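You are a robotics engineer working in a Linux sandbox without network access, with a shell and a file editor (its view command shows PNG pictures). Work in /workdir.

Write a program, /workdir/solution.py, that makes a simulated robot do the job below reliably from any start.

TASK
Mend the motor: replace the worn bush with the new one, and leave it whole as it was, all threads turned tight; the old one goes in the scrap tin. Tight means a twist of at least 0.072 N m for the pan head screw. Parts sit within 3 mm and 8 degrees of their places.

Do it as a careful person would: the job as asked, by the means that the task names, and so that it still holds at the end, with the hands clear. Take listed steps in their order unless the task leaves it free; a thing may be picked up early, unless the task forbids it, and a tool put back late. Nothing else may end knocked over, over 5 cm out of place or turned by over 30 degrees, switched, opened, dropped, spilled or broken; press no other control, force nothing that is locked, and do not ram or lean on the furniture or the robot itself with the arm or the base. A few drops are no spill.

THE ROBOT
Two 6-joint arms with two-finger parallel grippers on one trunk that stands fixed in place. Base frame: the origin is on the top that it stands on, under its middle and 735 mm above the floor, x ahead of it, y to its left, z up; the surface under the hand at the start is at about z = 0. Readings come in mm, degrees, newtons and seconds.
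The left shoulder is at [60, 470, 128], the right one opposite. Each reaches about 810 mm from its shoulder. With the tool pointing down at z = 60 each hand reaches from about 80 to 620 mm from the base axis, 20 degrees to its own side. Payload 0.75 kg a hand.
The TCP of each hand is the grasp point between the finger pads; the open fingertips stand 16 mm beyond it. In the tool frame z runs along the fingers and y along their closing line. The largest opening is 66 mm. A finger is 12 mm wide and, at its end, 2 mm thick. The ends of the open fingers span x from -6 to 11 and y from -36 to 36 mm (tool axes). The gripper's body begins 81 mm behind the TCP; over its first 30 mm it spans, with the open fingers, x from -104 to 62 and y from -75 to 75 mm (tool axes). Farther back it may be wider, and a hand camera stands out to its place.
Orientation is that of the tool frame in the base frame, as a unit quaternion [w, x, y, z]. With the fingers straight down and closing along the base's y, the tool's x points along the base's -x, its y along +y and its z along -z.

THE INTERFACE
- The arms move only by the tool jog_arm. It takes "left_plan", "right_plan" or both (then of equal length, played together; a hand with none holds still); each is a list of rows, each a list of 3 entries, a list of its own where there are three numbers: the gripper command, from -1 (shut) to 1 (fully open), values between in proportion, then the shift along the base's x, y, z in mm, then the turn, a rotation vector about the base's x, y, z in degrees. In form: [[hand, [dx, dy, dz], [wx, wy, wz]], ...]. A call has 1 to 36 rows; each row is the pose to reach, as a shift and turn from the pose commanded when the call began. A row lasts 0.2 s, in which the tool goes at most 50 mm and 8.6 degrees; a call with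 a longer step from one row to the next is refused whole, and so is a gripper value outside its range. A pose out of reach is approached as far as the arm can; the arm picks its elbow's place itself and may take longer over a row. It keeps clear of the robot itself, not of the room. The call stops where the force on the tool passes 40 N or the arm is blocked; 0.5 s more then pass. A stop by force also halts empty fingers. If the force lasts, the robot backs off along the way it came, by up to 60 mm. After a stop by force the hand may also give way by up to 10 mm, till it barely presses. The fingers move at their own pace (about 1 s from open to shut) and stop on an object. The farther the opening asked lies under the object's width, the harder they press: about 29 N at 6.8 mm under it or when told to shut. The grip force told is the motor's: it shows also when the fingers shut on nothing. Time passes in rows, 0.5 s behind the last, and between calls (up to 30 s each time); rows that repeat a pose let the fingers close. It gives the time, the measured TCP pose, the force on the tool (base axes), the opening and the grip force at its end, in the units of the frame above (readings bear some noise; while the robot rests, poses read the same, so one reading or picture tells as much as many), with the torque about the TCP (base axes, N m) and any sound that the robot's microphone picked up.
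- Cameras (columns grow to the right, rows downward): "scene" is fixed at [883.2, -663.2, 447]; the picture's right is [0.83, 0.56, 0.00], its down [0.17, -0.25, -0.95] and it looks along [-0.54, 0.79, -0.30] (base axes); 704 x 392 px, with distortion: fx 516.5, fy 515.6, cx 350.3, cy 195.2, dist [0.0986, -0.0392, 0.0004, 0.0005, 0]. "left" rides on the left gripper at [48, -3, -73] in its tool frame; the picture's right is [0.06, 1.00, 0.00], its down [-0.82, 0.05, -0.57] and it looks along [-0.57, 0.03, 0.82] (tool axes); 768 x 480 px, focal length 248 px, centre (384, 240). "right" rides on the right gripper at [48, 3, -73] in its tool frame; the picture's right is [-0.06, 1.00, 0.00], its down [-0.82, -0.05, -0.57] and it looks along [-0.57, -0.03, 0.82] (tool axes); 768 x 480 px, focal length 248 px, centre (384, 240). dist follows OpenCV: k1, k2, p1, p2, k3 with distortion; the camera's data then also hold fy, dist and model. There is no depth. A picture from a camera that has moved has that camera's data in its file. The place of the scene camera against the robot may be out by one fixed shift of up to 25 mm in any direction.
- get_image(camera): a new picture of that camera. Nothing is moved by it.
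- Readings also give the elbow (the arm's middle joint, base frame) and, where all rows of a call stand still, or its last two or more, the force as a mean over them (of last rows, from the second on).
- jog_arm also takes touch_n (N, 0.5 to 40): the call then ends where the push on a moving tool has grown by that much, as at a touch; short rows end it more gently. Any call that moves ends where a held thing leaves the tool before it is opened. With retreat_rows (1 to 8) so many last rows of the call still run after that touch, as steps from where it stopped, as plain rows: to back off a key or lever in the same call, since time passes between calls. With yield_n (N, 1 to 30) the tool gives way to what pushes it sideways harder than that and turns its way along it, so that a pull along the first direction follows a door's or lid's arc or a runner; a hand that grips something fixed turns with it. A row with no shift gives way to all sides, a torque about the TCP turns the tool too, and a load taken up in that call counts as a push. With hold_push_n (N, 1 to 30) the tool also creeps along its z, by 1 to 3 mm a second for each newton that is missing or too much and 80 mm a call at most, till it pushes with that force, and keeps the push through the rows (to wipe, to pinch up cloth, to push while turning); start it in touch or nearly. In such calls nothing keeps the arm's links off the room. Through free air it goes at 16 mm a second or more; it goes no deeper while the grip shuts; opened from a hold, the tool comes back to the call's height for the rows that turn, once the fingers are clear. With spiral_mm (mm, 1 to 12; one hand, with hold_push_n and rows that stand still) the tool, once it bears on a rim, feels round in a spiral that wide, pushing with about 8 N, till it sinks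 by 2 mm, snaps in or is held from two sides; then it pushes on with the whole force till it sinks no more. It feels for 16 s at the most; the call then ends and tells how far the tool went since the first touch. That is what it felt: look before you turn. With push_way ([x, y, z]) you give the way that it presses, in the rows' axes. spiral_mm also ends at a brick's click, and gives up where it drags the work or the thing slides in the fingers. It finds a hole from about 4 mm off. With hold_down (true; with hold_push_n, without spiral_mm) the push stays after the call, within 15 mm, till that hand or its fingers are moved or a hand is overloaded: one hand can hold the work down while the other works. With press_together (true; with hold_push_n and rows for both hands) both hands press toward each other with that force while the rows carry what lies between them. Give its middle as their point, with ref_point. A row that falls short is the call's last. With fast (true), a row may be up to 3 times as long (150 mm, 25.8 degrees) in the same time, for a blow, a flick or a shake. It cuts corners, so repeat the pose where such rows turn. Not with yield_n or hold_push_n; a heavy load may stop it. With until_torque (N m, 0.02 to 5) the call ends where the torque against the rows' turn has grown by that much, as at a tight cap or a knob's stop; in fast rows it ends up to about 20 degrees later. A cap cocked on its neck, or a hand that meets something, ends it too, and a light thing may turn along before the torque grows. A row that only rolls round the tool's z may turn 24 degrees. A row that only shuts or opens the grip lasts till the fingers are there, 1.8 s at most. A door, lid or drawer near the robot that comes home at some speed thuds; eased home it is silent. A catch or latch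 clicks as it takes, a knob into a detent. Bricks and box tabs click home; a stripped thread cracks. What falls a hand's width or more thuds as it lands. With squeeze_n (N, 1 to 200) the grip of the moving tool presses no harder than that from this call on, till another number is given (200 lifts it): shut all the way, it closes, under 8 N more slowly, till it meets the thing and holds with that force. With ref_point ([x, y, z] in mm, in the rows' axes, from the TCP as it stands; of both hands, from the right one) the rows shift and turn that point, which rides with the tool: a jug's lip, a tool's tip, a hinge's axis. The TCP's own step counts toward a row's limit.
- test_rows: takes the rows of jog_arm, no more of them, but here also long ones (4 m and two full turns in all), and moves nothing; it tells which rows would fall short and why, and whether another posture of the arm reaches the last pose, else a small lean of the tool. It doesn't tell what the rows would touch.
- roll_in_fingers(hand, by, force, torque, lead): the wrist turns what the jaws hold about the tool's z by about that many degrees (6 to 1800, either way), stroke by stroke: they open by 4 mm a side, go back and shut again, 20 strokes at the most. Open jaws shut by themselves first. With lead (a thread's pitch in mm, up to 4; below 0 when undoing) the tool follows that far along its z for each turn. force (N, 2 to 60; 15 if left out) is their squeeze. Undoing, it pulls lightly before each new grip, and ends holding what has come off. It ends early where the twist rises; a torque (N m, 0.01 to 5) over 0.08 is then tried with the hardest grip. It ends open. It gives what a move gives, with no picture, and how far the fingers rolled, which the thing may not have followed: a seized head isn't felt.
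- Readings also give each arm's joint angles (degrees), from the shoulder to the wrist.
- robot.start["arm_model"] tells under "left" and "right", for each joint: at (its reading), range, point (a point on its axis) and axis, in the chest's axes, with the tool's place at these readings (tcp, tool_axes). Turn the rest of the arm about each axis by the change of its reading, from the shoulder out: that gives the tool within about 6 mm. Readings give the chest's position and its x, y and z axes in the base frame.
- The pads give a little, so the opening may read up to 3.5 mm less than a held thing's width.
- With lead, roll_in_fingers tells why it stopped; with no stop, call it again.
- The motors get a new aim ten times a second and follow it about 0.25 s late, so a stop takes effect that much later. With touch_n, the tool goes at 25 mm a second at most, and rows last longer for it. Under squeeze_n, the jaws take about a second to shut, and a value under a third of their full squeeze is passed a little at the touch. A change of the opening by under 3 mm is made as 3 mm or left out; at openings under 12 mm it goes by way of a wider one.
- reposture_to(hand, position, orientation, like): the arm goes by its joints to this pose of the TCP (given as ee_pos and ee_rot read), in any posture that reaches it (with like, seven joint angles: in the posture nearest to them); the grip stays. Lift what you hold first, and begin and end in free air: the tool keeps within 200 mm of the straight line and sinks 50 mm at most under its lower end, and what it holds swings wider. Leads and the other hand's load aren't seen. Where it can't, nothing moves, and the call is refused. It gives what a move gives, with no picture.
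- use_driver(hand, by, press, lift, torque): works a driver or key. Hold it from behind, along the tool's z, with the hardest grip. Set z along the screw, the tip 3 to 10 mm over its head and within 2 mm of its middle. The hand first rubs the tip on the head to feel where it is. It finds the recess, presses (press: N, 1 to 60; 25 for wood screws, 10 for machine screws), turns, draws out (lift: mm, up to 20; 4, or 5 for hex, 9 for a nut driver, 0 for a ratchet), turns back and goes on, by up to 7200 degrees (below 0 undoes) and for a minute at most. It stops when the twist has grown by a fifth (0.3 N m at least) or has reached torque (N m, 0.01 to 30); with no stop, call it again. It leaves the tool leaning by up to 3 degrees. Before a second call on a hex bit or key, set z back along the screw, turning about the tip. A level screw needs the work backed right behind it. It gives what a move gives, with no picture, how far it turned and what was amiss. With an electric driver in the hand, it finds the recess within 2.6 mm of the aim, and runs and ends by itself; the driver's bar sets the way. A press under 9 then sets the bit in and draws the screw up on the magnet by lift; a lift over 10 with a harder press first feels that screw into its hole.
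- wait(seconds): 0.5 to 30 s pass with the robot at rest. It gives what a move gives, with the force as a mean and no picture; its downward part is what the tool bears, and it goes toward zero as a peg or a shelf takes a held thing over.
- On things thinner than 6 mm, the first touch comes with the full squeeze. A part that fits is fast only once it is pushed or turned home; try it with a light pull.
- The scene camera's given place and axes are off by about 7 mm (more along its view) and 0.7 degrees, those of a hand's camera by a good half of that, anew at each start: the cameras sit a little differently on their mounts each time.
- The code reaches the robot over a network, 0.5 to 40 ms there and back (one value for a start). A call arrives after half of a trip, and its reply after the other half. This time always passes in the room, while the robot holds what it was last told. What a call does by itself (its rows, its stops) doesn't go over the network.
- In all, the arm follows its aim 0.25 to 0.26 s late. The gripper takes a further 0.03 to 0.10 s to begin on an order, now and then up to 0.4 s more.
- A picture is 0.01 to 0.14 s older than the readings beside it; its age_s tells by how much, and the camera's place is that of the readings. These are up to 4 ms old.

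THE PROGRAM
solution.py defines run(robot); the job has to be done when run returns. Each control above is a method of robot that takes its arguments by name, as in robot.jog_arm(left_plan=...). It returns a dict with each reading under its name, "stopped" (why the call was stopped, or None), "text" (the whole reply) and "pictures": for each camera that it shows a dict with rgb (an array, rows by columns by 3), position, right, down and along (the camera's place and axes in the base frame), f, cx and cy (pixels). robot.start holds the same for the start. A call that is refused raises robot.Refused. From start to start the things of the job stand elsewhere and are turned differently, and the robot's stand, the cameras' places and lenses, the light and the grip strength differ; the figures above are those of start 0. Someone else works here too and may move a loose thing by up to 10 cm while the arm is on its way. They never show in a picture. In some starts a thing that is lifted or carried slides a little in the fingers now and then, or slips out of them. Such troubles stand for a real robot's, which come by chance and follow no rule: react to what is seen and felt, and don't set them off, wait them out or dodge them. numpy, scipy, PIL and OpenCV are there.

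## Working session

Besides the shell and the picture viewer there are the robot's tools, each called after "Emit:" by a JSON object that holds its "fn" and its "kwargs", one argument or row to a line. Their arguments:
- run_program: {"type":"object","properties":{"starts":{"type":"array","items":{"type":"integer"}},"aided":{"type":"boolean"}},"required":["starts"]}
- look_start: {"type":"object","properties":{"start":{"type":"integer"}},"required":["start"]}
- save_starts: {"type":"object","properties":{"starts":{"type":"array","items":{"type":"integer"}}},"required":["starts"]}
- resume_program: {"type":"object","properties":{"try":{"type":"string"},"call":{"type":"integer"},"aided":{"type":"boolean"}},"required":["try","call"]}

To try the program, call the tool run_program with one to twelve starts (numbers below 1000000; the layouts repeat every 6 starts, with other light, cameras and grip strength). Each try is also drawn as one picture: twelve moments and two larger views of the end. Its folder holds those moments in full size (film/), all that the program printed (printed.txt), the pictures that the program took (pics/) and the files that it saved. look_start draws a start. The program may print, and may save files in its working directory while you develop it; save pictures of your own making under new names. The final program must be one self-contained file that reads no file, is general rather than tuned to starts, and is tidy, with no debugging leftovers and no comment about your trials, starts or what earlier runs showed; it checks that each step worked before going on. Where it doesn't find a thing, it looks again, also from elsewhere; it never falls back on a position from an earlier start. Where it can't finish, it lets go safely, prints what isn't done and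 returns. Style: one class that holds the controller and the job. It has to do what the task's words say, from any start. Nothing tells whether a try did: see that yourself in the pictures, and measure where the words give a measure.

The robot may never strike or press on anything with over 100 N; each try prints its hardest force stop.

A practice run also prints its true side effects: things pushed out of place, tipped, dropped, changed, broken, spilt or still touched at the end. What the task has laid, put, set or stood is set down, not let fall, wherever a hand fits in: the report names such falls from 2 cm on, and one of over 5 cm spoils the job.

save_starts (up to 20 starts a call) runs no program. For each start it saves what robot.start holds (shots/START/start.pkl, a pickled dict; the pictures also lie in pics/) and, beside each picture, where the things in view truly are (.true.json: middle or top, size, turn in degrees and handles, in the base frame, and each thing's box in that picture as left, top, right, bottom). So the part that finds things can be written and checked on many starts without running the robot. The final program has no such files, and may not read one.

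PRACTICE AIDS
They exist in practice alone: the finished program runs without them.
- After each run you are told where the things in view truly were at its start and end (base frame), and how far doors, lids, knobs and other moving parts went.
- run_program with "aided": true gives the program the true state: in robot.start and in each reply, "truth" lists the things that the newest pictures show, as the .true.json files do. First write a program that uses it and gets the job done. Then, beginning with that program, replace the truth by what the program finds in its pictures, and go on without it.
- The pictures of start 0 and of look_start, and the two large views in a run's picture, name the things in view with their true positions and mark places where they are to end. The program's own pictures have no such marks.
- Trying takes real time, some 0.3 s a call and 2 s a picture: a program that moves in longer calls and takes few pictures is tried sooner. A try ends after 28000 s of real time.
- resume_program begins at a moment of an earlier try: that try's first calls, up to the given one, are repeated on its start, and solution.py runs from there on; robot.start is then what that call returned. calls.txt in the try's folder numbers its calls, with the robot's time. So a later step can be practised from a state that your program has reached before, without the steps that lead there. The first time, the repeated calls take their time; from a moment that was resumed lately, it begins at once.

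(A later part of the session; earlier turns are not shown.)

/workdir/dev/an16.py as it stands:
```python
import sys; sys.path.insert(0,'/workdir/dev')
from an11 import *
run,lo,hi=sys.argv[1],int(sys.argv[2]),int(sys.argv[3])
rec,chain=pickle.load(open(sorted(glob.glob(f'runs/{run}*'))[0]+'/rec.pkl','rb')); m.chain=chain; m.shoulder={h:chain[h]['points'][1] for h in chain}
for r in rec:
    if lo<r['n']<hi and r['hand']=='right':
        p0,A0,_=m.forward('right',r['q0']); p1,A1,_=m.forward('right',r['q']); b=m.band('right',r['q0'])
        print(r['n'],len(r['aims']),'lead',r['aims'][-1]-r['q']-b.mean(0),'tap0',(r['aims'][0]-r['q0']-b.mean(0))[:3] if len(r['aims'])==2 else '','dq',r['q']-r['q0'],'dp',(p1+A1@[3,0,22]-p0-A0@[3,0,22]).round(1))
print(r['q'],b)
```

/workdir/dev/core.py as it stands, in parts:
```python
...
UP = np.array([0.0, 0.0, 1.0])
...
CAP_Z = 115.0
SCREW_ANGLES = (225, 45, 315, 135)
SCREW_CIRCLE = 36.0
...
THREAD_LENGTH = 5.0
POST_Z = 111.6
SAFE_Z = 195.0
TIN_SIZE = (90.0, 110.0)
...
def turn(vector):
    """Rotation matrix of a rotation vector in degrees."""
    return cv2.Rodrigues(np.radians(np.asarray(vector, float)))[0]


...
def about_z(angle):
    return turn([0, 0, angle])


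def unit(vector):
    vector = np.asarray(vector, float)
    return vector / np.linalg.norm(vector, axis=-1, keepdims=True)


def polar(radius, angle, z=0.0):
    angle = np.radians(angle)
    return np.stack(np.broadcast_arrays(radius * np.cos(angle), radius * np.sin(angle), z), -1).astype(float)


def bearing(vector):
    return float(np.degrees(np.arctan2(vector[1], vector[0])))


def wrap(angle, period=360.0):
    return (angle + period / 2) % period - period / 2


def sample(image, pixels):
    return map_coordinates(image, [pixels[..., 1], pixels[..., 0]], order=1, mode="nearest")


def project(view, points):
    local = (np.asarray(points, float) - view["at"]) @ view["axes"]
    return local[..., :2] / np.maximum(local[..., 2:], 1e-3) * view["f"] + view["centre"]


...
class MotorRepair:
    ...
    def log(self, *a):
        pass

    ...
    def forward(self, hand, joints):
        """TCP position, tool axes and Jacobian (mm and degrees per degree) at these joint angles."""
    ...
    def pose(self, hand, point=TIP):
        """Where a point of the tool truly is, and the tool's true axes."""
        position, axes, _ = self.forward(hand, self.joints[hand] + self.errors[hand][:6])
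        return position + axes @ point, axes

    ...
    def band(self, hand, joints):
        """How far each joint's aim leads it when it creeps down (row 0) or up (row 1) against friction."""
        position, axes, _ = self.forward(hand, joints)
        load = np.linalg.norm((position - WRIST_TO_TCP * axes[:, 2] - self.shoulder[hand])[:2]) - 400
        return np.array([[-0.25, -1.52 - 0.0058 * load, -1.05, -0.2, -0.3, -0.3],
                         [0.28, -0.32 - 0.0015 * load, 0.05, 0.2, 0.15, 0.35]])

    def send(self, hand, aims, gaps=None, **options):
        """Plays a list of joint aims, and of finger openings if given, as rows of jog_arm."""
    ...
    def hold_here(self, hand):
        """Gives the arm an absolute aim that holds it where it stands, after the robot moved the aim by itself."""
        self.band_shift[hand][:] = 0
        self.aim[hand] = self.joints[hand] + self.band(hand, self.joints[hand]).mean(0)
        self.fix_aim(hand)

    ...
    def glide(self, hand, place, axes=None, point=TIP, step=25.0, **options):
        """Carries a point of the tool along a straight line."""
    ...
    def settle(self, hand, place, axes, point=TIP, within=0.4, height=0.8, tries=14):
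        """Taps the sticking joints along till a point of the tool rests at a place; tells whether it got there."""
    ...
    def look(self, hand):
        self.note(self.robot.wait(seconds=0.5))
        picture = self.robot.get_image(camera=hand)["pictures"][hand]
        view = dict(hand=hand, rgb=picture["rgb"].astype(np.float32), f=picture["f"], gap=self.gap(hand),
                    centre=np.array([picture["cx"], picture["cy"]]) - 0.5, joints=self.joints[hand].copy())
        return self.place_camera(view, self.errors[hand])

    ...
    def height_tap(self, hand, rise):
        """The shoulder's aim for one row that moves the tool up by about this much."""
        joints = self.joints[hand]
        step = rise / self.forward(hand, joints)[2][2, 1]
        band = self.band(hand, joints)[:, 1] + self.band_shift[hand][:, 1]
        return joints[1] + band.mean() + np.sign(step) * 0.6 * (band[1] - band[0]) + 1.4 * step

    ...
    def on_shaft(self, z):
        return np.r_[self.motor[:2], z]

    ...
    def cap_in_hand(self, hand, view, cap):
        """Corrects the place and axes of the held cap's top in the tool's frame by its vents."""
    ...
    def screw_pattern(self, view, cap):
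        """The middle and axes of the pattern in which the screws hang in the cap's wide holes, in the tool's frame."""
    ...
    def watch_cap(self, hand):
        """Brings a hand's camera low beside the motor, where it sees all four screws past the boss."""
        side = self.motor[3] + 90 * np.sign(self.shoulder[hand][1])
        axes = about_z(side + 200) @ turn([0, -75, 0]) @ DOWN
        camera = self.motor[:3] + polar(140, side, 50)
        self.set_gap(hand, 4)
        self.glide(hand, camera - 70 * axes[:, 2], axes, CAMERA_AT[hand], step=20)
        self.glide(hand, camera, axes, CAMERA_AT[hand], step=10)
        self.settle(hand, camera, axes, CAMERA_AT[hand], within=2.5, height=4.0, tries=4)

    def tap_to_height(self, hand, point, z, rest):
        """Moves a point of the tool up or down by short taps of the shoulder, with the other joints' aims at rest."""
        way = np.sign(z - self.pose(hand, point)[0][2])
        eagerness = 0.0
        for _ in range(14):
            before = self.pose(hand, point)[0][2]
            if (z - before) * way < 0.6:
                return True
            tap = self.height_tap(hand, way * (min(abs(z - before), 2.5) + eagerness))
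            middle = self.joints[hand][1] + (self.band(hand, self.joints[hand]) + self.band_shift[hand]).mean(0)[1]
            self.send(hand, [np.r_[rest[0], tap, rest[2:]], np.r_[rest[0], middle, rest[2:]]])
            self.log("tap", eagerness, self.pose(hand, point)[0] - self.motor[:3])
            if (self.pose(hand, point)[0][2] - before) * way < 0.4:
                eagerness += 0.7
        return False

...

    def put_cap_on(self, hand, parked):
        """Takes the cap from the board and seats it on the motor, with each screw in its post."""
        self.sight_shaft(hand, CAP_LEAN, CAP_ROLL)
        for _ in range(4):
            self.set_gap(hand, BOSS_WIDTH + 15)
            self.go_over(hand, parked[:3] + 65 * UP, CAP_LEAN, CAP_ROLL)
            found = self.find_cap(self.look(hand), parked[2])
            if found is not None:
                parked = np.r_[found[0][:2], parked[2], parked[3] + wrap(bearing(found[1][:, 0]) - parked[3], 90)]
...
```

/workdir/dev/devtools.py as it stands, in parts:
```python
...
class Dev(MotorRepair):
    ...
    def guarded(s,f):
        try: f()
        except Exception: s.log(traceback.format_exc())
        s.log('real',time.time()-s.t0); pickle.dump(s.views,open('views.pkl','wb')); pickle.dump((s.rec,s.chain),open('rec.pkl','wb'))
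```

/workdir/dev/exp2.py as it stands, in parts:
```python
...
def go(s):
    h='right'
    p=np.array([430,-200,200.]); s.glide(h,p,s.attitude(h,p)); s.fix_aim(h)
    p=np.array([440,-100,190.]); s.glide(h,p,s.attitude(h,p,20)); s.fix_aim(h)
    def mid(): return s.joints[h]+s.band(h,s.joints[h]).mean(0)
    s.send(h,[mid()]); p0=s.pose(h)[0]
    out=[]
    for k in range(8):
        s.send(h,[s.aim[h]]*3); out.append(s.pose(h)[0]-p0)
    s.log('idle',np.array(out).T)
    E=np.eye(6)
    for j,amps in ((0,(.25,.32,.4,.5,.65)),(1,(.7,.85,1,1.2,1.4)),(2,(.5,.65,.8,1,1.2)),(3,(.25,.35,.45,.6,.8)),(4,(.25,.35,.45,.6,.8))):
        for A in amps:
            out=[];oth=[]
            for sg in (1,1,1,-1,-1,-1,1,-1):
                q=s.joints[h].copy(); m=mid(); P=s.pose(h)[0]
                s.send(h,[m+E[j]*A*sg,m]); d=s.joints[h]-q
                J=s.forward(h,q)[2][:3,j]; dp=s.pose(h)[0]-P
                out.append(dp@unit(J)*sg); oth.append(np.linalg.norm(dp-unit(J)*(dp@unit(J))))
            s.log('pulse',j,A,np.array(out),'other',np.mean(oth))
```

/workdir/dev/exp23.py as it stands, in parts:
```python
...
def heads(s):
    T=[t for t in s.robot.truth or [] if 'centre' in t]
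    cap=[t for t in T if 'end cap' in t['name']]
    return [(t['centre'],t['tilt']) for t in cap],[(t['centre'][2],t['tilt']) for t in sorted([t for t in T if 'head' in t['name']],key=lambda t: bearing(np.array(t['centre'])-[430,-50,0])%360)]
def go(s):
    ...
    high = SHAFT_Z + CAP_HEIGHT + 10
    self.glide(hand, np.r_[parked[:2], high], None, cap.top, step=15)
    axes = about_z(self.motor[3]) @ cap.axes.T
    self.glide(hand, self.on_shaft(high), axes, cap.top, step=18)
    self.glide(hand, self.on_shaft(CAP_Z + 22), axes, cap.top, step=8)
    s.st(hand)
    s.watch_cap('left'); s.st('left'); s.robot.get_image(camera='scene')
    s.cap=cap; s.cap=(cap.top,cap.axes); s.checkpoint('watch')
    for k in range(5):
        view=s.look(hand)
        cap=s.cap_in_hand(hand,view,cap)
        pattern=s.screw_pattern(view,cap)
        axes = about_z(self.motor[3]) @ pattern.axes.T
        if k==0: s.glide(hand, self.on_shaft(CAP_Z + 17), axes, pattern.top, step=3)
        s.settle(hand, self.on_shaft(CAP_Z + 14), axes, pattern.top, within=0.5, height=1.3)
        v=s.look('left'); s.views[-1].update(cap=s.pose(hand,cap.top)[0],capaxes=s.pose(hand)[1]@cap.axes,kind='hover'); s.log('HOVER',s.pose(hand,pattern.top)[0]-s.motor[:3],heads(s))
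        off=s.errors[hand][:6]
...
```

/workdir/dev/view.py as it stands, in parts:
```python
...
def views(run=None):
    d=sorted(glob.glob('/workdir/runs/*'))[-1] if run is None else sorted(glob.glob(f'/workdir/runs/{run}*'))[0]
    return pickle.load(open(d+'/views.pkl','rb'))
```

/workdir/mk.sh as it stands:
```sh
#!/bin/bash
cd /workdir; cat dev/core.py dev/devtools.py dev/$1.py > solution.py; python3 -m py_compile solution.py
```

View /tmp/a.png

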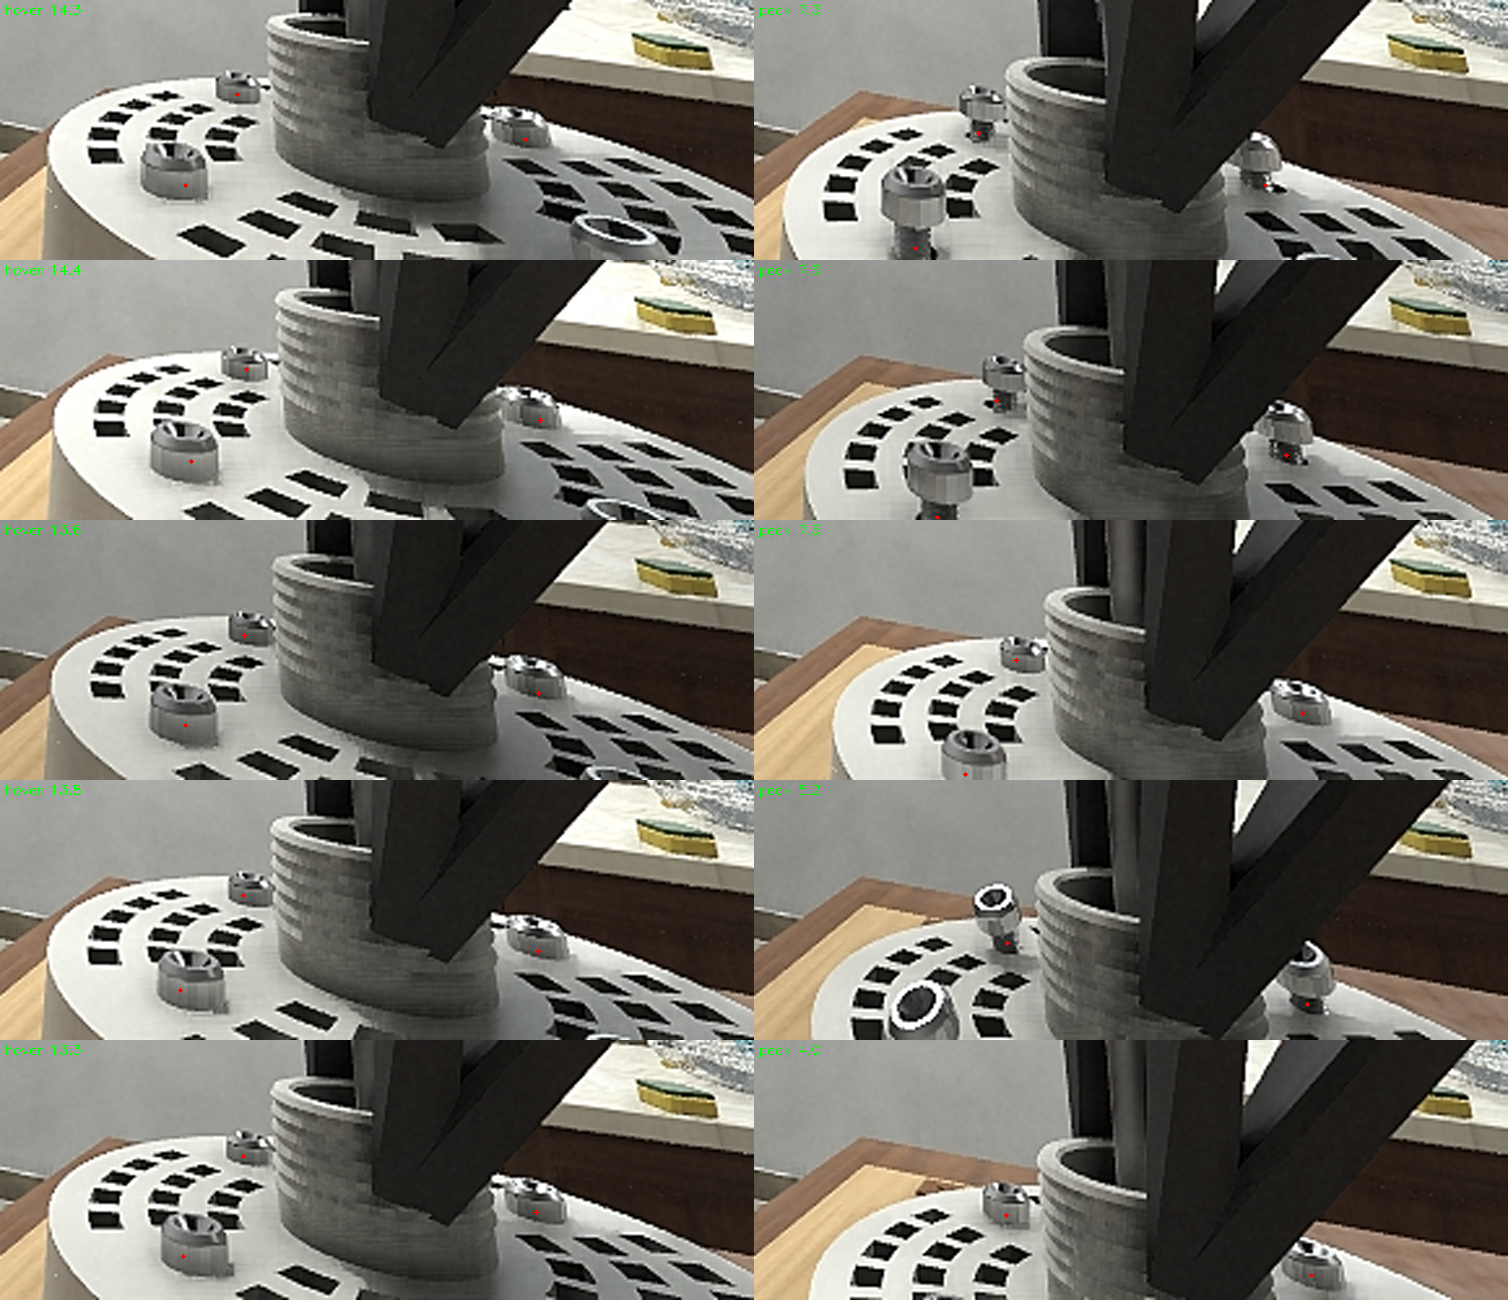

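```bash
cd /workdir; python3 - <<'E'
s=open('dev/core.py').read()
a=s.index("    def tap_to_height("); b=s.index("    def put_cap_on(")
s=s[:a]+'''    def dip_cap(self, hand, pattern):
        """Lowers the cap by the smallest taps of the shoulder till its screws reach into the posts.
        While their tips are still clear, the wrist keeps them over the holes."""
        rest, eagerness = self.aim[hand].copy(), 0.5
        for _ in range(30):
            top, axes = self.pose(hand, pattern.top)
            self.log("tap", eagerness, top - self.motor[:3], wrap(bearing(axes @ pattern.axes[:, 0]) - self.motor[3]))
            if top[2] < CAP_Z + SCREW_REACH - 2.6:
                return
            joints = self.joints[hand]
            if top[2] > CAP_Z + SCREW_REACH + 0.5:
                position, _, jacobian = self.forward(hand, joints + self.errors[hand][:6])
                lever = jacobian[:3, 3:] + np.radians(np.cross(jacobian[3:, 3:].T, top - position)).T
                miss = np.r_[self.motor[:2] - top[:2], wrap(self.motor[3] - bearing(axes @ pattern.axes[:, 0]))]
                rest[3:] += 0.4 * np.linalg.solve(np.r_[lever[:2], jacobian[5:, 3:]], miss)
            rest[1] = joints[1] + (self.band(hand, joints) + self.band_shift[hand]).mean(0)[1]
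            self.send(hand, [np.r_[rest[0], self.height_tap(hand, -eagerness), rest[2:]], rest.copy()])
            sunk = top[2] - self.pose(hand, pattern.top)[0][2]
            eagerness += 0.5 * (int(sunk < 0.5) - int(sunk > 1.8))

    def head_profiles(self, hand, view, cap):
        """Upright cuts through the picture at each of the held cap's holes, in quarter millimetres."""
        top, axes = self.pose(hand, cap.top)
        cuts = []
        for hole in top + polar(SCREW_CIRCLE, SCREW_ANGLES) @ (axes @ cap.axes).T:
            across = unit(np.cross(UP, hole - view["at"]))
            grid = hole + np.arange(-10, 10.1, 0.25)[:, None] * across + np.arange(-5, 14.1, 0.25)[:, None, None] * UP
            cuts.append(sample(view["rgb"].mean(2), project(view, grid)).astype(np.float32))
        return cuts

'''+s[b:]
s=s.replace("turn([0, -75, 0])","turn([0, -66, 0])").replace("POST_Z = 111.6","POST_Z = 111.6\nSCREW_REACH = 10.6")
open('dev/core.py','w').write(s)
s=open('dev/exp23.py').read()
a=s.index("    for k in range(5):")
s=s[:a]+'''    for k in range(8):
        view=s.look(hand)
        cap=s.cap_in_hand(hand,view,cap)
        pattern=s.screw_pattern(view,cap)
        axes = about_z(self.motor[3]) @ pattern.axes.T
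        s.settle(hand, self.on_shaft(CAP_Z + 16), axes, pattern.top, within=0.9, height=2.0)
        v=s.look('left'); s.views[-1].update(cap=s.pose(hand,cap.top)[0],capaxes=s.pose(hand)[1]@cap.axes,kind='hover',cuts=s.head_profiles(hand,v,cap))
        s.dip_cap(hand,pattern)
        v=s.look('left'); s.views[-1].update(cap=s.pose(hand,cap.top)[0],capaxes=s.pose(hand)[1]@cap.axes,kind='peck',cuts=s.head_profiles(hand,v,cap)); s.log('PECK',s.pose(hand,pattern.top)[0]-s.motor[:3],heads(s))
        s.glide(hand,self.on_shaft(CAP_Z + 18),None,pattern.top,step=3,free=False); s.log('up',s.pose(hand,pattern.top)[0]-s.motor[:3])
'''
open('dev/exp23.py','w').write(s)
E
./mk.sh exp23
```

```text
(no output)
```

Emit:
{"fn": "resume_program", "kwargs": {
  "try": "041_start3",
  "call": 640,
  "aided": true
}}

```text
start 3: the program ran to its end; ended at 1462 s after 250 calls; force stops 0; side effects: mo cover is still touched; picture: runs/045_start3/film.png
truly, at the start (base frame, mm): new bush middle [480.0, 100.0, 22.0], turned 90.0 degrees; vented end cap middle [430.0, -50.0, 104.0], turned 90.0 degrees; pan head screw middle [405.0, -75.0, 110.0], turned 90.0 degrees; pan head screw middle [455.0, -75.0, 110.0], turned 90.0 degrees; pan head screw middle [455.0, -24.0, 110.0], turned 90.0 degrees; scrap tin top [390.0, 250.0, 16.0], turned 90.0 degrees; motor leaflet middle [180.0, -73.0, 133.0], turned 88.0 degrees; customer motor middle [415.0, -50.0, 87.0], turned 90.0 degrees; scrap tin middle [390.0, 250.0, 23.0], turned 90.0 degrees; motor service board middle [460.0, -50.0, 19.0], turned 90.0 degrees; service screwdriver middle [560.0, 240.0, 27.0], turned -90.0 degrees
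truly, at the end (base frame, mm): oil slinger middle [426.0, -51.0, 115.0], turned 80.0 degrees; vented end cap middle [430.0, -52.0, 123.0], turned 91.0 degrees; bush retainer middle [427.0, -51.0, 96.0], turned 92.0 degrees; pan head screw middle [404.0, -25.0, 130.0], turned 175.0 degrees; pan head screw middle [404.0, -77.0, 132.0], turned 162.0 degrees; pan head screw middle [456.0, -77.0, 130.0], turned 144.0 degrees; pan head screw middle [455.0, -26.0, 127.0], turned 117.0 degrees; customer motor middle [411.0, -51.0, 87.0], turned 90.0 degrees; motor service board middle [460.0, -50.0, 19.0], turned 90.0 degrees; motor leaflet middle [180.0, -73.0, 133.0], turned 88.0 degrees; scrap tin middle [390.0, 250.0, 23.0], turned 90.0 degrees; service screwdriver middle [560.0, 240.0, 27.0], turned -90.0 degrees
```

```bash
cd /workdir; ./L 200 | sed 's/^\[[0-9]* [0-9]*s\] //' | awk '/^tap/{printf "%s;", substr($0,5); next}{print}' | tr -s ' '
```

```text
posts 4 [ 0.53 -0.02 -0.3 ] [-0.03 -0.1 -0.06 0.04 0.15 -0.12 -0.06 0.17]
settled 1 [ 0.28 0.13 -1.05 -0.07 0.06 0.2 ]
settled 1 [-0.65 0.29 -0.01 -0.43 0.95 -0.27]
cap in hand [-0.47 -1.12 -0.35] [-0.19 -0.23 0.36] 27
 tip [438.63 -49.91 144.04] z [ 0.27 0.11 -0.96] q [ 49.7 31.46 58.79 -6.01 78.81 -147.7 ] F [4.1, 5.0, 0.6] M [-0.01, 0.05, 0.06] gap 28.8 32.5 
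settled 0 [-0.3 2.35 -2.35 0.58 0.41 0.35]
 tip [474.89 -1.96 176.02] z [ 0.33 -0.86 -0.4 ] q [ 40.73 22.95 90.39 83.32 27.62 -97.88] F [-2.8, 3.4, -0.1] M [0.0, -0.02, -0.01] gap 4.5 0.0 
CHECKPOINT watch call 666
cap in hand [ 0. -0.01 0.09] [-0.1 0.25 0.04] 24
heads [[0.4, 1.1], [1.1, 0.4], [-0.4, 0.0], [0.5, -0.4]] [0.91 0.76 0.93 0.38]
pattern [ 0.5 0.61 -1.09] [0.39 0.27 0.41 0. ]
settled 5 [ 0.53 0.31 0.78 1.09 -0.8 0.66]
0.5 [-0.54 -0.22 15.42] -0.67;0.5 [-0.43 -0.23 14.15] -0.68;0.5 [ 0.97 1.17 13.1 ] -0.36;0.0 [-0.53 0.41 11.13] -0.06;0.5 [-0.25 0.72 11.44] -0.04;1.0 [-0.16 -0.61 10.98] -0.09;1.5 [-0.35 -1.54 10.96] -0.15;1.5 [ 0.46 -0.29 9.62] -0.04;2.0 [ 0.27 -0.27 9.23] -0.1;1.5 [ 0.06 -0.14 5.89] -0.04;PECK [-0.01 -0.22 6.38] ([([430.0, -51.0, 110.0], 2)], [(115.0, 2), (117.0, 2), (118.0, 2), (116.0, 2)])
up [-1.05 1.16 16.23]
cap in hand [-0.04 -0. -0.19] [ 0.29 -0.15 0.06] 27
heads [[0.2, 0.3], [-0.2, 1.4], [-0.5, 0.6], [0.0, -0.2]] [0.8 0.89 0.91 0.33]
pattern [-0.18 0.79 0.33] [0.43 0.55 0.52 0. ]
settled 6 [-0.31 -0.34 0.08 0.44 -1. 0.03]
0.5 [ 0.33 0.33 15.93] -0.03;0.5 [-0.02 -0.39 14.91] -0.08;0.5 [-0.82 -1.1 13.21] -0.11;0.5 [ 0.85 -0.01 12.7 ] 0.03;0.5 [-0.86 -0.81 11.16] -0.05;1.0 [ 0.29 0.23 11.36] 0.03;1.0 [-0.8 -1.37 10.79] -0.02;1.5 [-0.26 -0.37 12.8 ] -0.07;1.5 [ 0.65 1.15 11.47] -0.04;1.5 [ 0.38 0.75 10.42] -0.04;1.5 [-0.31 0.11 9.54] -0.01;1.5 [-0.29 0.59 8.01] -0.09;1.0 [-0.44 0.79 3.16] -0.05;PECK [-0.38 0.99 4.47] ([([430.0, -50.0, 108.0], 2)], [(115.0, 0), (115.0, 2), (116.0, 2), (115.0, 0)])
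up [ 0.5 0.73 20.08]
cap in hand [ 0.05 0.06 -0.05] [ 0.27 -0.08 0.12] 26
heads [[-0.0, -0.8], [0.3, 1.6], [-0.3, -0.0], [-0.2, -0.7]] [0.89 0.85 0.8 0.36]
pattern [0.04 0.35 0.57] [0.92 1.12 0.88 0. ]
settled 14 [ 0.13 0.25 -0.78 1.51 -2.59 0.16]
0.5 [-0.21 -0.24 16.97] -0.19;0.5 [ 0.34 1.04 16.29] -0.12;1.0 [-0.18 0.43 15.94] -0.15;0.5 [ 0.29 0.16 13.55] -0.18;0.0 [ 0.11 -0.25 11.51] -0.22;0.5 [ 0.44 0.63 11.71] -0.16;0.0 [0.46 0.96 8.58] 0.17;0.5 [0.45 1.16 8.45] 0.19;0.0 [0.36 0.51 6.36] 0.17;PECK [0.21 0.43 6.51] ([([430.0, -51.0, 110.0], 4)], [(115.0, 0), (117.0, 4), (119.0, 4), (116.0, 1)])
up [ 0.16 -0.1 17.48]
cap in hand [-0.01 -0.02 0.01] [-0.05 0.07 0.07] 28
heads [[-0.3, 0.5], [0.5, 0.5], [-0.7, 0.9], [-1.3, -0.8]] [0.85 0.75 0.82 0.38]
pattern [-0.14 0.72 -0.48] [0.45 0.45 0.53 0. ]
settled 14 [ 0.51 -0.27 0.61 1.2 -1.84 0.1 ]
0.5 [-0.29 0.62 15.53] -0.1;0.5 [-1.15 -0.55 14.35] -0.17;1.0 [-0.52 -0.23 14.64] -0.14;1.5 [ 0.35 0. 15.99] -0.19;1.0 [ 0.26 0.26 13.31] -0.11;0.5 [ 0.2 0.11 10.26] -0.1;0.5 [0.1 0.29 9.41] -0.07;0.0 [0.27 0.37 6.68] -0.07;PECK [0.16 0.53 7.49] ([([430.0, -51.0, 111.0], 4)], [(115.0, 4), (118.0, 4), (120.0, 4), (117.0, 4)])
up [ 0.61 0.44 22.46]
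cap in hand [-0.02 -0.01 -0.03] [-0.13 0.08 0.1 ] 25
heads [[-0.7, -0.1], [-1.3, -0.1], [-1.1, 0.3], [0.6, -0.3]] [0.82 0.87 0.82 0.35]
pattern [-1.06 -0.02 0.34] [0.25 0.25 0.24 0. ]
settled 11 [-0.29 0.41 -0.13 1.35 -1.37 0.18]
0.5 [ 0.22 -0.49 16.22] -0.2;0.5 [ 0.34 0.86 14.76] -0.02;0.0 [ 0.7 1.15 11.11] 0.02;0.0 [0.2 0.49 9.43] 0.03;0.5 [-0.59 -0.23 9.35] -0.02;1.0 [-1.34 -0.86 8.93] -0.09;1.5 [-1. -0.43 11.32] -0.14;1.0 [-0.58 0.13 6.42] -0.13;PECK [-0.58 0.13 6.52] ([([430.0, -50.0, 110.0], 3)], [(115.0, 0), (117.0, 3), (119.0, 4), (116.0, 1)])
up [-0.13 1.11 18.08]
cap in hand [ 0. -0.02 -0.01] [ 0.19 -0.01 0.04] 27
heads [[-0.7, -0.1], [-1.7, 0.0], [-0.7, 0.4], [1.9, 1.4]] [0.82 0.89 0.8 0.4 ]
pattern [-1.15 -0. 0.7 ] [0.29 0.33 0.22 0. ]
settled 9 [-0.67 -0.56 -0.78 0.94 -1.75 -0.02]
0.5 [ 0.68 0.57 16.88] 0.0;1.0 [ 0.58 0.45 16.45] -0.03;0.5 [ 1.35 1.59 14.14] 0.03;0.5 [-0.17 0.61 13.45] -0.03;0.5 [-0.35 -0.41 11.8 ] -0.06;0.0 [ 0.11 -1.16 8.14] 0.03;0.5 [-0.29 -1.51 8.2 ] 0.01;1.0 [-0.96 -1.98 9.33] -0.06;1.5 [-0.04 -0.98 14.23] -0.11;1.0 [-0.11 -0.15 11.88] -0.08;0.5 [-0.92 -0.87 9.46] -0.08;1.0 [-0.53 -1.22 9.7 ] -0.1;1.5 [ 0.3 0.44 10.13] 0.01;2.0 [-0.93 -1.04 9.88] -0.09;2.5 [ 0.53 0.53 13.32] -0.19;2.0 [0.37 1.56 6.96] 0.05;PECK [0.48 1.7 6.98] ([([432.0, -49.0, 110.0], 3)], [(119.0, 42), (121.0, 0), (121.0, 0), (121.0, 0)])
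up [-0.5 0.29 19.56]
cap in hand [0.02 0. 0.01] [-0.06 0.05 0.08] 28
heads [[-0.9, 0.0], [-0.5, -0.5], [-0.9, 0.3], [-0.2, -0.2]] [0.85 0.89 0.84 0.36]
pattern [-0.69 0.07 -0.36] [0.22 0.43 0.45 0. ]
settled 9 [-0.59 -0.61 -0.22 0.88 -1.74 -0.02]
0.5 [ 0.61 0.63 16.24] 0.01;1.0 [-0.01 -0.36 15.82] -0.03;1.5 [-0.3 -0.09 15.81] -0.04;1.5 [-0.09 0.46 14.41] -0.09;1.5 [-0.19 -0.29 13.81] -0.07;1.5 [ 0.95 -0.06 12.29] -0.03;2.0 [-0.46 -0.71 13.81] -0.13;1.5 [ 0.06 0.68 11.83] -0.05;1.5 [ 0.31 0.96 10.44] -0.04;1.0 [-0.56 -0.06 8.22] -0.02;1.5 [-0.71 -0.22 8.19] -0.03;1.5 [ 0.25 -0.18 7.06] 0.04;PECK [ 0.24 -0.17 7.26] ([([431.0, -51.0, 111.0], 3)], [(121.0, 0), (121.0, 5), (121.0, 5), (121.0, 5)])
up [ 0.41 0.37 17.75]
cap in hand [ 0.01 -0. -0. ] [ 0.02 -0.01 0.06] 28
heads [[-1.5, 0.2], [-0.1, 0.9], [-0.7, 0.9], [-0.4, 0.7]] [0.85 0.91 0.8 0.44]
pattern [-0.81 0.66 -0.25] [0.78 0.7 0.5 0. ]
settled 14 [-0.93 0.31 -0.32 1.89 -2.16 0.37]
0.5 [ 0.96 -0.32 16.43] -0.39;1.0 [ 0.44 -0.54 16.26] -0.4;0.5 [-0.81 -0.55 14.25] -0.29;1.0 [-0.19 0.07 14.63] -0.04;1.5 [-0.72 -1.31 14.83] -0.12;1.5 [ 0.38 0.25 14.18] -0.01;1.5 [-0.61 -1.08 12.8 ] -0.07;1.0 [-0.32 -0.02 10.61] 0.07;1.5 [-1.28 -0.03 11.35] 0.02;2.0 [-0.19 0.41 17.43] -0.09;2.0 [-0.11 -0.09 16.28] -0.11;2.5 [ 1.63 1.28 16.78] 0.07;2.5 [ 0.76 0.53 15.05] 0.03;2.5 [-0.06 0.38 13.97] 0.05;2.5 [-0.62 -0.38 13.28] -0.01;2.5 [-0.49 -0.14 12.33] -0.01;2.5 [-0.43 0.37 10.77] -0.02;2.0 [0.75 0.46 7.46] -0.02;PECK [0.48 0.72 7.65] ([([431.0, -51.0, 111.0], 4)], [(121.0, 2), (119.0, 18), (121.0, 1), (120.0, 30)])
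up [-0.15 -0.58 19.67]
real 434.77
```

```bash
cd /workdir; grep -n "PECK\|settled" runs/045_start3/log.txt | cut -c1-40 | tail -8; python3 dev/an16.py 045 860 890 | cut -c1-200;  python3 dev/an16.py 045 670 692 | cut -c1-200
```

```text
92:[782 1366s] settled 11 [-0.29  0.41 -
103:[793 1374s] PECK [-0.58  0.13  6.52]
109:[805 1386s] settled 9 [-0.67 -0.56 -
128:[824 1402s] PECK [0.48 1.7  6.98] ([
134:[836 1414s] settled 9 [-0.59 -0.61 -
149:[851 1426s] PECK [ 0.24 -0.17  7.26]
155:[868 1442s] settled 14 [-0.93  0.31 
176:[889 1460s] PECK [0.48 0.72 7.65] ([
861 2 lead [ 0.02  0.07 -0.52 -0.03 -0.06  0.06] tap0 [ 0.05  1.31 -0.06] dq [ 0.02  0.    0.46  0.06 -0.35  0.01] dp [-0.6  0.  -2.5]
862 2 lead [ 0.06 -0.07 -0.28 -0.05  0.13  0.11] tap0 [ 0.05 -0.08 -0.06] dq [-0.01 -0.01  0.22 -0.05 -0.58 -0.02] dp [ 1.1  0.9 -0.9]
863 2 lead [ 0.02  0.42 -0.29 -0.1   0.24 -0.05] tap0 [ 0.05 -1.48 -0.06] dq [ 0.03 -0.62  0.23  0.1  -0.32  0.18] dp [-0.3  0.7  4.8]
864 2 lead [-0.03 -0.03 -0.24 -0.07 -0.01 -0.01] tap0 [-0.39  1.49  0.87] dq [-0.01  0.3   0.37  0.07 -0.07  0.04] dp [-0.8 -0.7 -5. ]
865 2 lead [ 0.01 -0.09  0.73  0.15 -0.91  0.04] tap0 [ 0.02 -1.2  -0.85] dq [ 0.02  0.02 -0.94 -0.41  0.83 -0.01] dp [ 1.3 -0.7  5. ]
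866 2 lead [-0.03 -0.2   0.13 -0.09 -0.43  0.03] tap0 [ 0.43  1.61 -0.02] dq [ 0.1   0.53 -0.15  0.14  0.35 -0.  ] dp [-1.6  0.4 -4.5]
867 2 lead [-0.09 -0.17 -0.    0.04  0.11  0.02] tap0 [-0.46 -1.28 -0.02] dq [-0.02 -0.   -0.02  0.   -0.43  0.  ] dp [1.2 1.2 0.4]
868 2 lead [ 0.06 -0.16  0.07  0.07 -0.04  0.04] tap0 [-0.51 -1.49  0.78] dq [-0.18 -0.14  0.13 -0.02  0.01 -0.02] dp [ 1.  -1.6  0.6]
871 2 lead [ 0.04 -0.12  0.06  0.16 -0.12 -0.12] tap0 [0.04 1.08 0.07] dq [ 0.   -0.    0.01  0.07  0.12 -0.  ] dp [-0.5 -0.2 -0.1]
872 2 lead [ 0.06 -0.07 -0.35 -0.07  0.06 -0.18] tap0 [0.04 1.15 0.06] dq [-0.02 -0.05  0.41  0.3  -0.19 -0.1 ] dp [-1.3  0.  -1.9]
873 2 lead [ 0.03 -0.12 -0.33 -0.    0.16 -0.09] tap0 [ 0.06  1.08 -0.35] dq [ 0.03 -0.   -0.02 -0.1  -0.21 -0.2 ] dp [0.7 0.6 0.3]
874 2 lead [ 0.03 -0.14 -0.22  0.08 -0.32 -0.1 ] tap0 [ 0.03  1.15 -0.33] dq [-0.    0.02 -0.11 -0.1   0.48 -0.01] dp [-0.6 -1.4  0.3]
875 2 lead [ 0.03 -0.1  -0.46  0.09  0.26 -0.14] tap0 [ 0.03  1.22 -0.22] dq [-0.   -0.02  0.24  0.01 -0.74  0.01] dp [ 1.2  1.5 -0.8]
876 2 lead [ 0.07 -0.08 -0.72  0.03  0.12 -0.14] tap0 [ 0.03  1.22 -0.46] dq [-0.03 -0.04  0.26  0.07  0.18 -0.01] dp [-1.1 -1.3 -1.3]
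877 2 lead [ 0.07 -0.1  -1.21 -0.04  0.74 -0.13] tap0 [ 0.07  1.22 -0.72] dq [-0.   -0.02  0.49  0.09 -0.75 -0.02] dp [ 0.4  1.  -2.2]
878 2 lead [ 0.03 -0.11 -1.04 -0.16  0.41 -0.16] tap0 [ 0.07  1.15 -1.21] dq [ 0.04 -0.01 -0.16  0.11  0.33  0.03] dp [-1.   0.   0.8]
879 2 lead [ 0.04 -0.18  0.17 -0.16 -0.58 -0.12] tap0 [ 0.03  1.22 -1.04] dq [-0.01  0.06 -1.21 -0.1   0.91 -0.03] dp [1.1 0.5 6. ]
880 2 lead [ 0.04 -0.24  0.17 -0.1  -0.65 -0.16] tap0 [0.04 1.3  0.17] dq [ 0.    0.12 -0.   -0.1   0.09  0.  ] dp [ 0.1 -0.5 -1.1]
881 2 lead [ 0.06 -0.1   0.12 -0.02 -0.04 -0.1 ] tap0 [0.04 1.3  0.17] dq [-0.02 -0.03  0.06 -0.09 -0.63 -0.1 ] dp [1.8 1.3 0.3]
882 2 lead [ 0.05 -0.26  0.1   0.02 -0.12 -0.1 ] tap0 [0.06 1.37 0.12] dq [0.02 0.14 0.01 0.02 0.29 0.  ] dp [-0.9 -0.7 -1.6]
883 2 lead [ 0.01 -0.09 -0.13 -0.01  0.03 -0.12] tap0 [0.05 1.37 0.1 ] dq [ 0.03 -0.03  0.23  0.06 -0.05  0.01] dp [-0.8 -0.1 -1. ]
884 2 lead [ 0.02 -0.13 -0.2  -0.04 -0.12 -0.13] tap0 [ 0.01  1.37 -0.13] dq [-0.    0.01  0.07  0.    0.18  0.03] dp [-0.6 -0.7 -0.6]
885 2 lead [ 0.01 -0.27 -0.11 -0.07 -0.22 -0.12] tap0 [ 0.02  1.37 -0.2 ] dq [ 0.    0.15 -0.09  0.    0.02  0.  ] dp [ 0.1  0.2 -0.9]
886 2 lead [ 0.01 -0.49  0.29 -0.18 -0.53 -0.08] tap0 [ 0.01  1.37 -0.11] dq [-0.    0.37 -0.39  0.08  0.27 -0.04] dp [ 0.1  0.5 -1.5]
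887 2 lead [ 0.   -0.52  0.35  0.08 -0.36 -0.1 ] tap0 [0.01 1.38 0.29] dq [ 0.01  0.4  -0.06 -0.26 -0.16  0.01] dp [ 1.2  0.  -3.3]
[  49.83   34.78   53.21   -5.7    84.51 -148.5 ] [[-0.25 -2.22 -1.05 -0.2  -0.3  -0.3 ]
 [ 0.28 -0.5   0.05  0.2   0.15  0.35]]
671 2 lead [-0.11 -0.04 -0.57 -0.01  0.19  0.17] tap0 [ 0.4  -1.26  1.05] dq [ 0.09 -0.08  0.69 -0.02 -0.3  -0.28] dp [-1.6 -0.6 -3. ]
672 2 lead [-0.08 -0.21  0.35 -0.25 -0.01  0.29] tap0 [-0.51 -1.46 -1.19] dq [-0.04 -0.03 -0.71  0.22 -0.1  -0.31] dp [1.6 2.7 4.5]
673 2 lead [-0.12 -0.12  0.    0.   -0.37  0.06] tap0 [-0.58 -1.66  1.38] dq [-0.04 -0.21  0.5  -0.03  0.26  0.02] dp [-1.5 -2.6 -1.1]
676 2 lead [-0.13 -0.19  0.04 -0.02 -0.43 -0.22] tap0 [-0.13  1.26  0.02] dq [-0.    0.14 -0.02 -0.02  0.    0.01] dp [ 0.1 -0.  -1.2]
677 2 lead [-0.12 -0.14 -0.1   0.03  0.19 -0.26] tap0 [-0.13  1.26  0.04] dq [-0.01  0.09  0.14 -0.07 -0.66 -0.23] dp [ 1.5  1.3 -1.2]
678 2 lead [-0.13 -0.22 -0.05 -0.15 -0.11 -0.05] tap0 [-0.12  1.26 -0.1 ] dq [ 0.01  0.18 -0.05  0.19  0.46 -0.39] dp [-1.6 -0.7 -1.8]
679 2 lead [-0.12 -0.02 -0.06 -0.22  0.02 -0.07] tap0 [-0.13 -0.05 -0.05] dq [-0.01 -0.03  0.01  0.   -0.13  0.  ] dp [0.3 0.3 0.3]
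680 2 lead [-0.1  -0.06 -0.09 -0.12 -0.17 -0.09] tap0 [-0.12  1.26 -0.06] dq [-0.02  0.02  0.03 -0.18  0.23 -0.  ] dp [ 0.  -1.3 -0.4]
681 2 lead [-0.1  -0.14  0.1  -0.01 -0.59 -0.08] tap0 [-0.1   1.34 -0.09] dq [ 0.    0.09 -0.19 -0.1   0.43 -0.01] dp [-0.2 -0.9  0. ]
682 2 lead [-0.08 -0.22  0.1  -0.1  -0.19 -0.01] tap0 [-0.1   1.41  0.1 ] dq [-0.02  0.17  0.    0.09 -0.4  -0.07] dp [ 0.9  1.2 -1.4]
683 2 lead [-0.09 -0.07  0.07 -0.1  -0.19 -0.09] tap0 [-0.08  1.41  0.1 ] dq [ 0.02  0.02  0.03 -0.    0.    0.08] dp [-0.2  0.  -0.4]
684 2 lead [-0.1  -0.15 -0.37 -0.12  0.26 -0.1 ] tap0 [-0.09  1.49  0.07] dq [ 0.01  0.1   0.44  0.02 -0.46  0.02] dp [-0.2  0.1 -3.3]
687 4 lead [-0.09 -0.23 -0.75 -0.23  0.24 -0.04] tap0  dq [-0.    0.07 -2.05  0.53  1.98 -0.7 ] dp [-1.1  1.6  9.9]
690 2 lead [ 0.    0.01 -0.02 -0.01 -0.33 -0.34] tap0 [-0.81 -0.05 -0.05] dq [-0.33 -0.06 -0.03 -0.02  0.22  1.09] dp [ 2.  -2.8  0.5]
691 2 lead [ 0.05 -0.03 -0.05 -0.03 -0.06  0.3 ] tap0 [ 0.45  1.32 -0.05] dq [-0.01  0.07 -0.   -0.   -0.28 -0.  ] dp [ 0.8  0.8 -0.5]
[  49.83   34.78   53.21   -5.7    84.51 -148.5 ] [[-0.25 -2.17 -1.05 -0.2  -0.3  -0.3 ]
 [ 0.28 -0.49  0.05  0.2   0.15  0.35]]
```

```bash
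cd /workdir; cat > dev/exp24.py <<'E'
def run(robot):
    s=Dev(robot,'/workdir/runs/042_start3/ck_watch.pkl'); s.guarded(lambda: go(s))
def go(s):
    h='right'; top=s.cap[0]
    s.hold_here(h); a=s.aim[h].copy()
    for j,step,n in ((5,0.06,40),(5,-0.06,40),(4,0.05,30),(4,-0.05,30),(3,0.05,24),(3,-0.05,24)):
        q0=s.joints[h].copy(); out=[]
        for k in range(n):
            a=a.copy(); a[j]+=step; s.send(h,[a]); out.append(s.joints[h]-q0)
        out=np.array(out); s.log('J',j+1,step)
        for c in range(1,6):
            if np.ptp(out[:,c])>0.12: s.log(' q%d'%(c+1),' '.join('%d'%round(100*x) for x in out[:,c]))
E
./mk.sh exp24
```

```text
(no output)
```

Emit:
{"fn": "resume_program", "kwargs": {
  "try": "042_start3",
  "call": 668
}}

```text
start 3: the program ran to its end; ended at 1401 s after 189 calls; force stops 0; side effects: mo cover is still touched; picture: runs/046_start3/film.png
truly, at the start (base frame, mm): new bush middle [480.0, 100.0, 22.0], turned 90.0 degrees; vented end cap middle [430.0, -50.0, 104.0], turned 90.0 degrees; pan head screw middle [405.0, -75.0, 110.0], turned 90.0 degrees; pan head screw middle [455.0, -75.0, 110.0], turned 90.0 degrees; pan head screw middle [455.0, -24.0, 110.0], turned 90.0 degrees; scrap tin top [390.0, 250.0, 16.0], turned 90.0 degrees; motor leaflet middle [180.0, -73.0, 133.0], turned 88.0 degrees; customer motor middle [415.0, -50.0, 87.0], turned 90.0 degrees; scrap tin middle [390.0, 250.0, 23.0], turned 90.0 degrees; motor service board middle [460.0, -50.0, 19.0], turned 90.0 degrees; service screwdriver middle [560.0, 240.0, 27.0], turned -90.0 degrees
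truly, at the end (base frame, mm): oil slinger middle [429.0, -50.0, 115.0], turned 83.0 degrees; vented end cap middle [430.0, -53.0, 126.0], turned 90.0 degrees; bush retainer middle [430.0, -50.0, 96.0], turned 94.0 degrees; pan head screw middle [406.0, -27.0, 133.0], turned 166.0 degrees; pan head screw middle [406.0, -78.0, 133.0], turned 171.0 degrees; pan head screw middle [456.0, -78.0, 132.0], turned 127.0 degrees; pan head screw middle [457.0, -27.0, 132.0], turned 116.0 degrees; customer motor middle [414.0, -50.0, 87.0], turned 90.0 degrees; motor service board middle [460.0, -50.0, 19.0], turned 90.0 degrees; motor leaflet middle [180.0, -73.0, 133.0], turned 88.0 degrees; scrap tin middle [390.0, 250.0, 23.0], turned 90.0 degrees; service screwdriver middle [560.0, 240.0, 27.0], turned -90.0 degrees
```

```bash
cd /workdir; ./L 330
```

```text
[709 1295s] J 6 0.06
[709 1295s]  q3 0 -1 -3 -9 -9 -19 -21 -19 -19 -20 -20 -20 -20 -20 -25 -30 -32 -32 -33 -38 -38 -38 -38 -37 -37 -38 -39 -41 -42 -42 -70 -70 -71 -71 -71 -69 -69 -71 -70 -70
[709 1295s]  q4 0 -2 -3 -2 -2 -4 26 29 29 29 29 30 30 30 30 31 10 8 9 11 11 10 42 41 41 41 41 40 40 40 37 39 38 38 37 40 40 37 37 37
[709 1295s]  q5 1 1 18 21 22 31 29 22 21 20 20 20 20 20 24 39 50 49 48 51 51 50 33 34 34 33 33 49 48 48 72 63 61 61 60 55 55 43 43 43
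[709 1295s]  q6 0 0 0 0 0 2 10 10 10 10 10 12 12 12 12 22 61 61 61 61 61 69 71 82 82 82 82 133 133 133 140 133 141 141 140 143 143 202 202 202
[749 1323s] J 6 -0.06
[749 1323s]  q3 6 1 1 9 9 9 9 8 9 9 6 7 11 54 61 61 62 62 61 61 61 61 49 42 39 38 41 31 32 31 30 30 31 31 33 32 31 30 31 30
[749 1323s]  q4 0 2 2 -28 -30 -28 -21 -21 -21 -17 -9 -11 -11 -9 -9 -9 -10 -28 -30 -29 -29 -29 -29 -29 -29 -29 -11 -10 -10 -10 -11 -11 -11 -11 -11 -18 -21 -21 -28 -28
[749 1323s]  q5 -3 2 2 10 0 1 1 0 1 -19 -14 -22 -28 -47 -50 -50 -49 -8 -21 -32 -32 -32 -23 -20 -19 -20 -17 -9 -8 -9 -10 -10 -9 -9 -10 -31 -2 -2 -2 -2
[749 1323s]  q6 0 0 0 1 1 1 0 0 0 -12 -20 -20 -20 -19 -22 -22 -22 -40 -50 -50 -50 -50 -50 -50 -50 -50 -120 -128 -131 -131 -131 -131 -131 -131 -131 -141 -152 -152 -151 -151
[779 1344s] J 5 0.05
[779 1344s]  q3 3 21 21 21 46 47 48 48 49 49 49 49 38 33 21 20 20 19 18 18 18 18 18 19 54 49 8 8 8 8
[779 1344s]  q4 0 0 0 0 0 0 0 0 7 7 10 10 -3 -4 -4 -4 -11 -9 -11 -9 -9 -9 -9 -9 -11 -9 -9 -9 -9 -9
[779 1344s]  q5 -5 -37 -38 -38 -44 -43 -42 -42 -9 -9 -10 -10 60 64 63 63 63 63 61 52 52 52 52 52 29 72 111 112 112 112
[779 1344s]  q6 0 0 0 0 1 1 1 1 -20 -20 -28 -28 -39 -47 -49 -50 -49 -49 -49 -49 -49 -49 -49 -49 -48 -48 -49 -49 -49 -49
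[809 1366s] J 5 -0.05
[809 1366s]  q2 0 1 0 3 3 2 6 6 12 11 11 12 11 12 13 11 13 13 11 13 12 9 14 11 11 11 13 13 12 12
[809 1366s]  q3 0 -1 -1 -10 -10 -10 -46 -48 -74 -75 -75 -75 -70 -70 -70 -19 -19 -19 -16 -19 -20 -13 -10 -4 -3 -4 -9 -9 -10 -10
[809 1366s]  q4 0 0 0 0 0 0 -2 -2 8 9 9 9 10 10 10 12 12 12 10 10 17 9 -1 -2 0 -2 -4 -2 -2 -2
[809 1366s]  q5 0 -1 -1 8 8 9 39 38 42 14 14 14 -21 -21 -22 -80 -81 -81 -68 -63 -63 -93 -113 -116 -114 -104 -101 -102 -102 -102
[809 1366s]  q6 0 0 0 0 0 0 2 2 -2 -19 -19 -19 -19 -19 -19 -18 -18 -18 -18 -18 -19 -21 -20 -20 -20 -20 -19 -19 -19 -19
[833 1384s] J 4 0.05
[833 1384s]  q3 14 54 60 60 61 61 61 63 63 61 60 55 51 43 42 13 12 12 10 10 12 12 12 12
[833 1384s]  q4 9 9 9 9 10 10 10 28 57 59 60 61 59 59 59 98 102 102 102 102 102 102 102 102
[833 1384s]  q5 -74 -98 -100 -100 -98 -98 -98 -78 -65 -49 -50 -29 -30 -27 -29 -8 -11 -11 -12 -12 -18 -18 -18 -18
[857 1401s] J 4 -0.05
[857 1401s]  q3 0 0 0 -1 -1 -1 -2 -1 -8 -12 -4 16 17 17 18 18 19 17 15 15 17 17 10 9
[857 1401s]  q4 0 0 0 0 0 0 2 0 -12 -12 -14 -12 -12 -14 -14 -12 -12 -72 -74 -74 -74 -74 -72 -72
[857 1401s]  q5 0 0 0 -1 0 0 -3 8 19 -12 -22 -43 -43 -42 -41 -31 -29 -11 -14 -14 -20 -20 -20 -20
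[857 1401s] real 142.93
```

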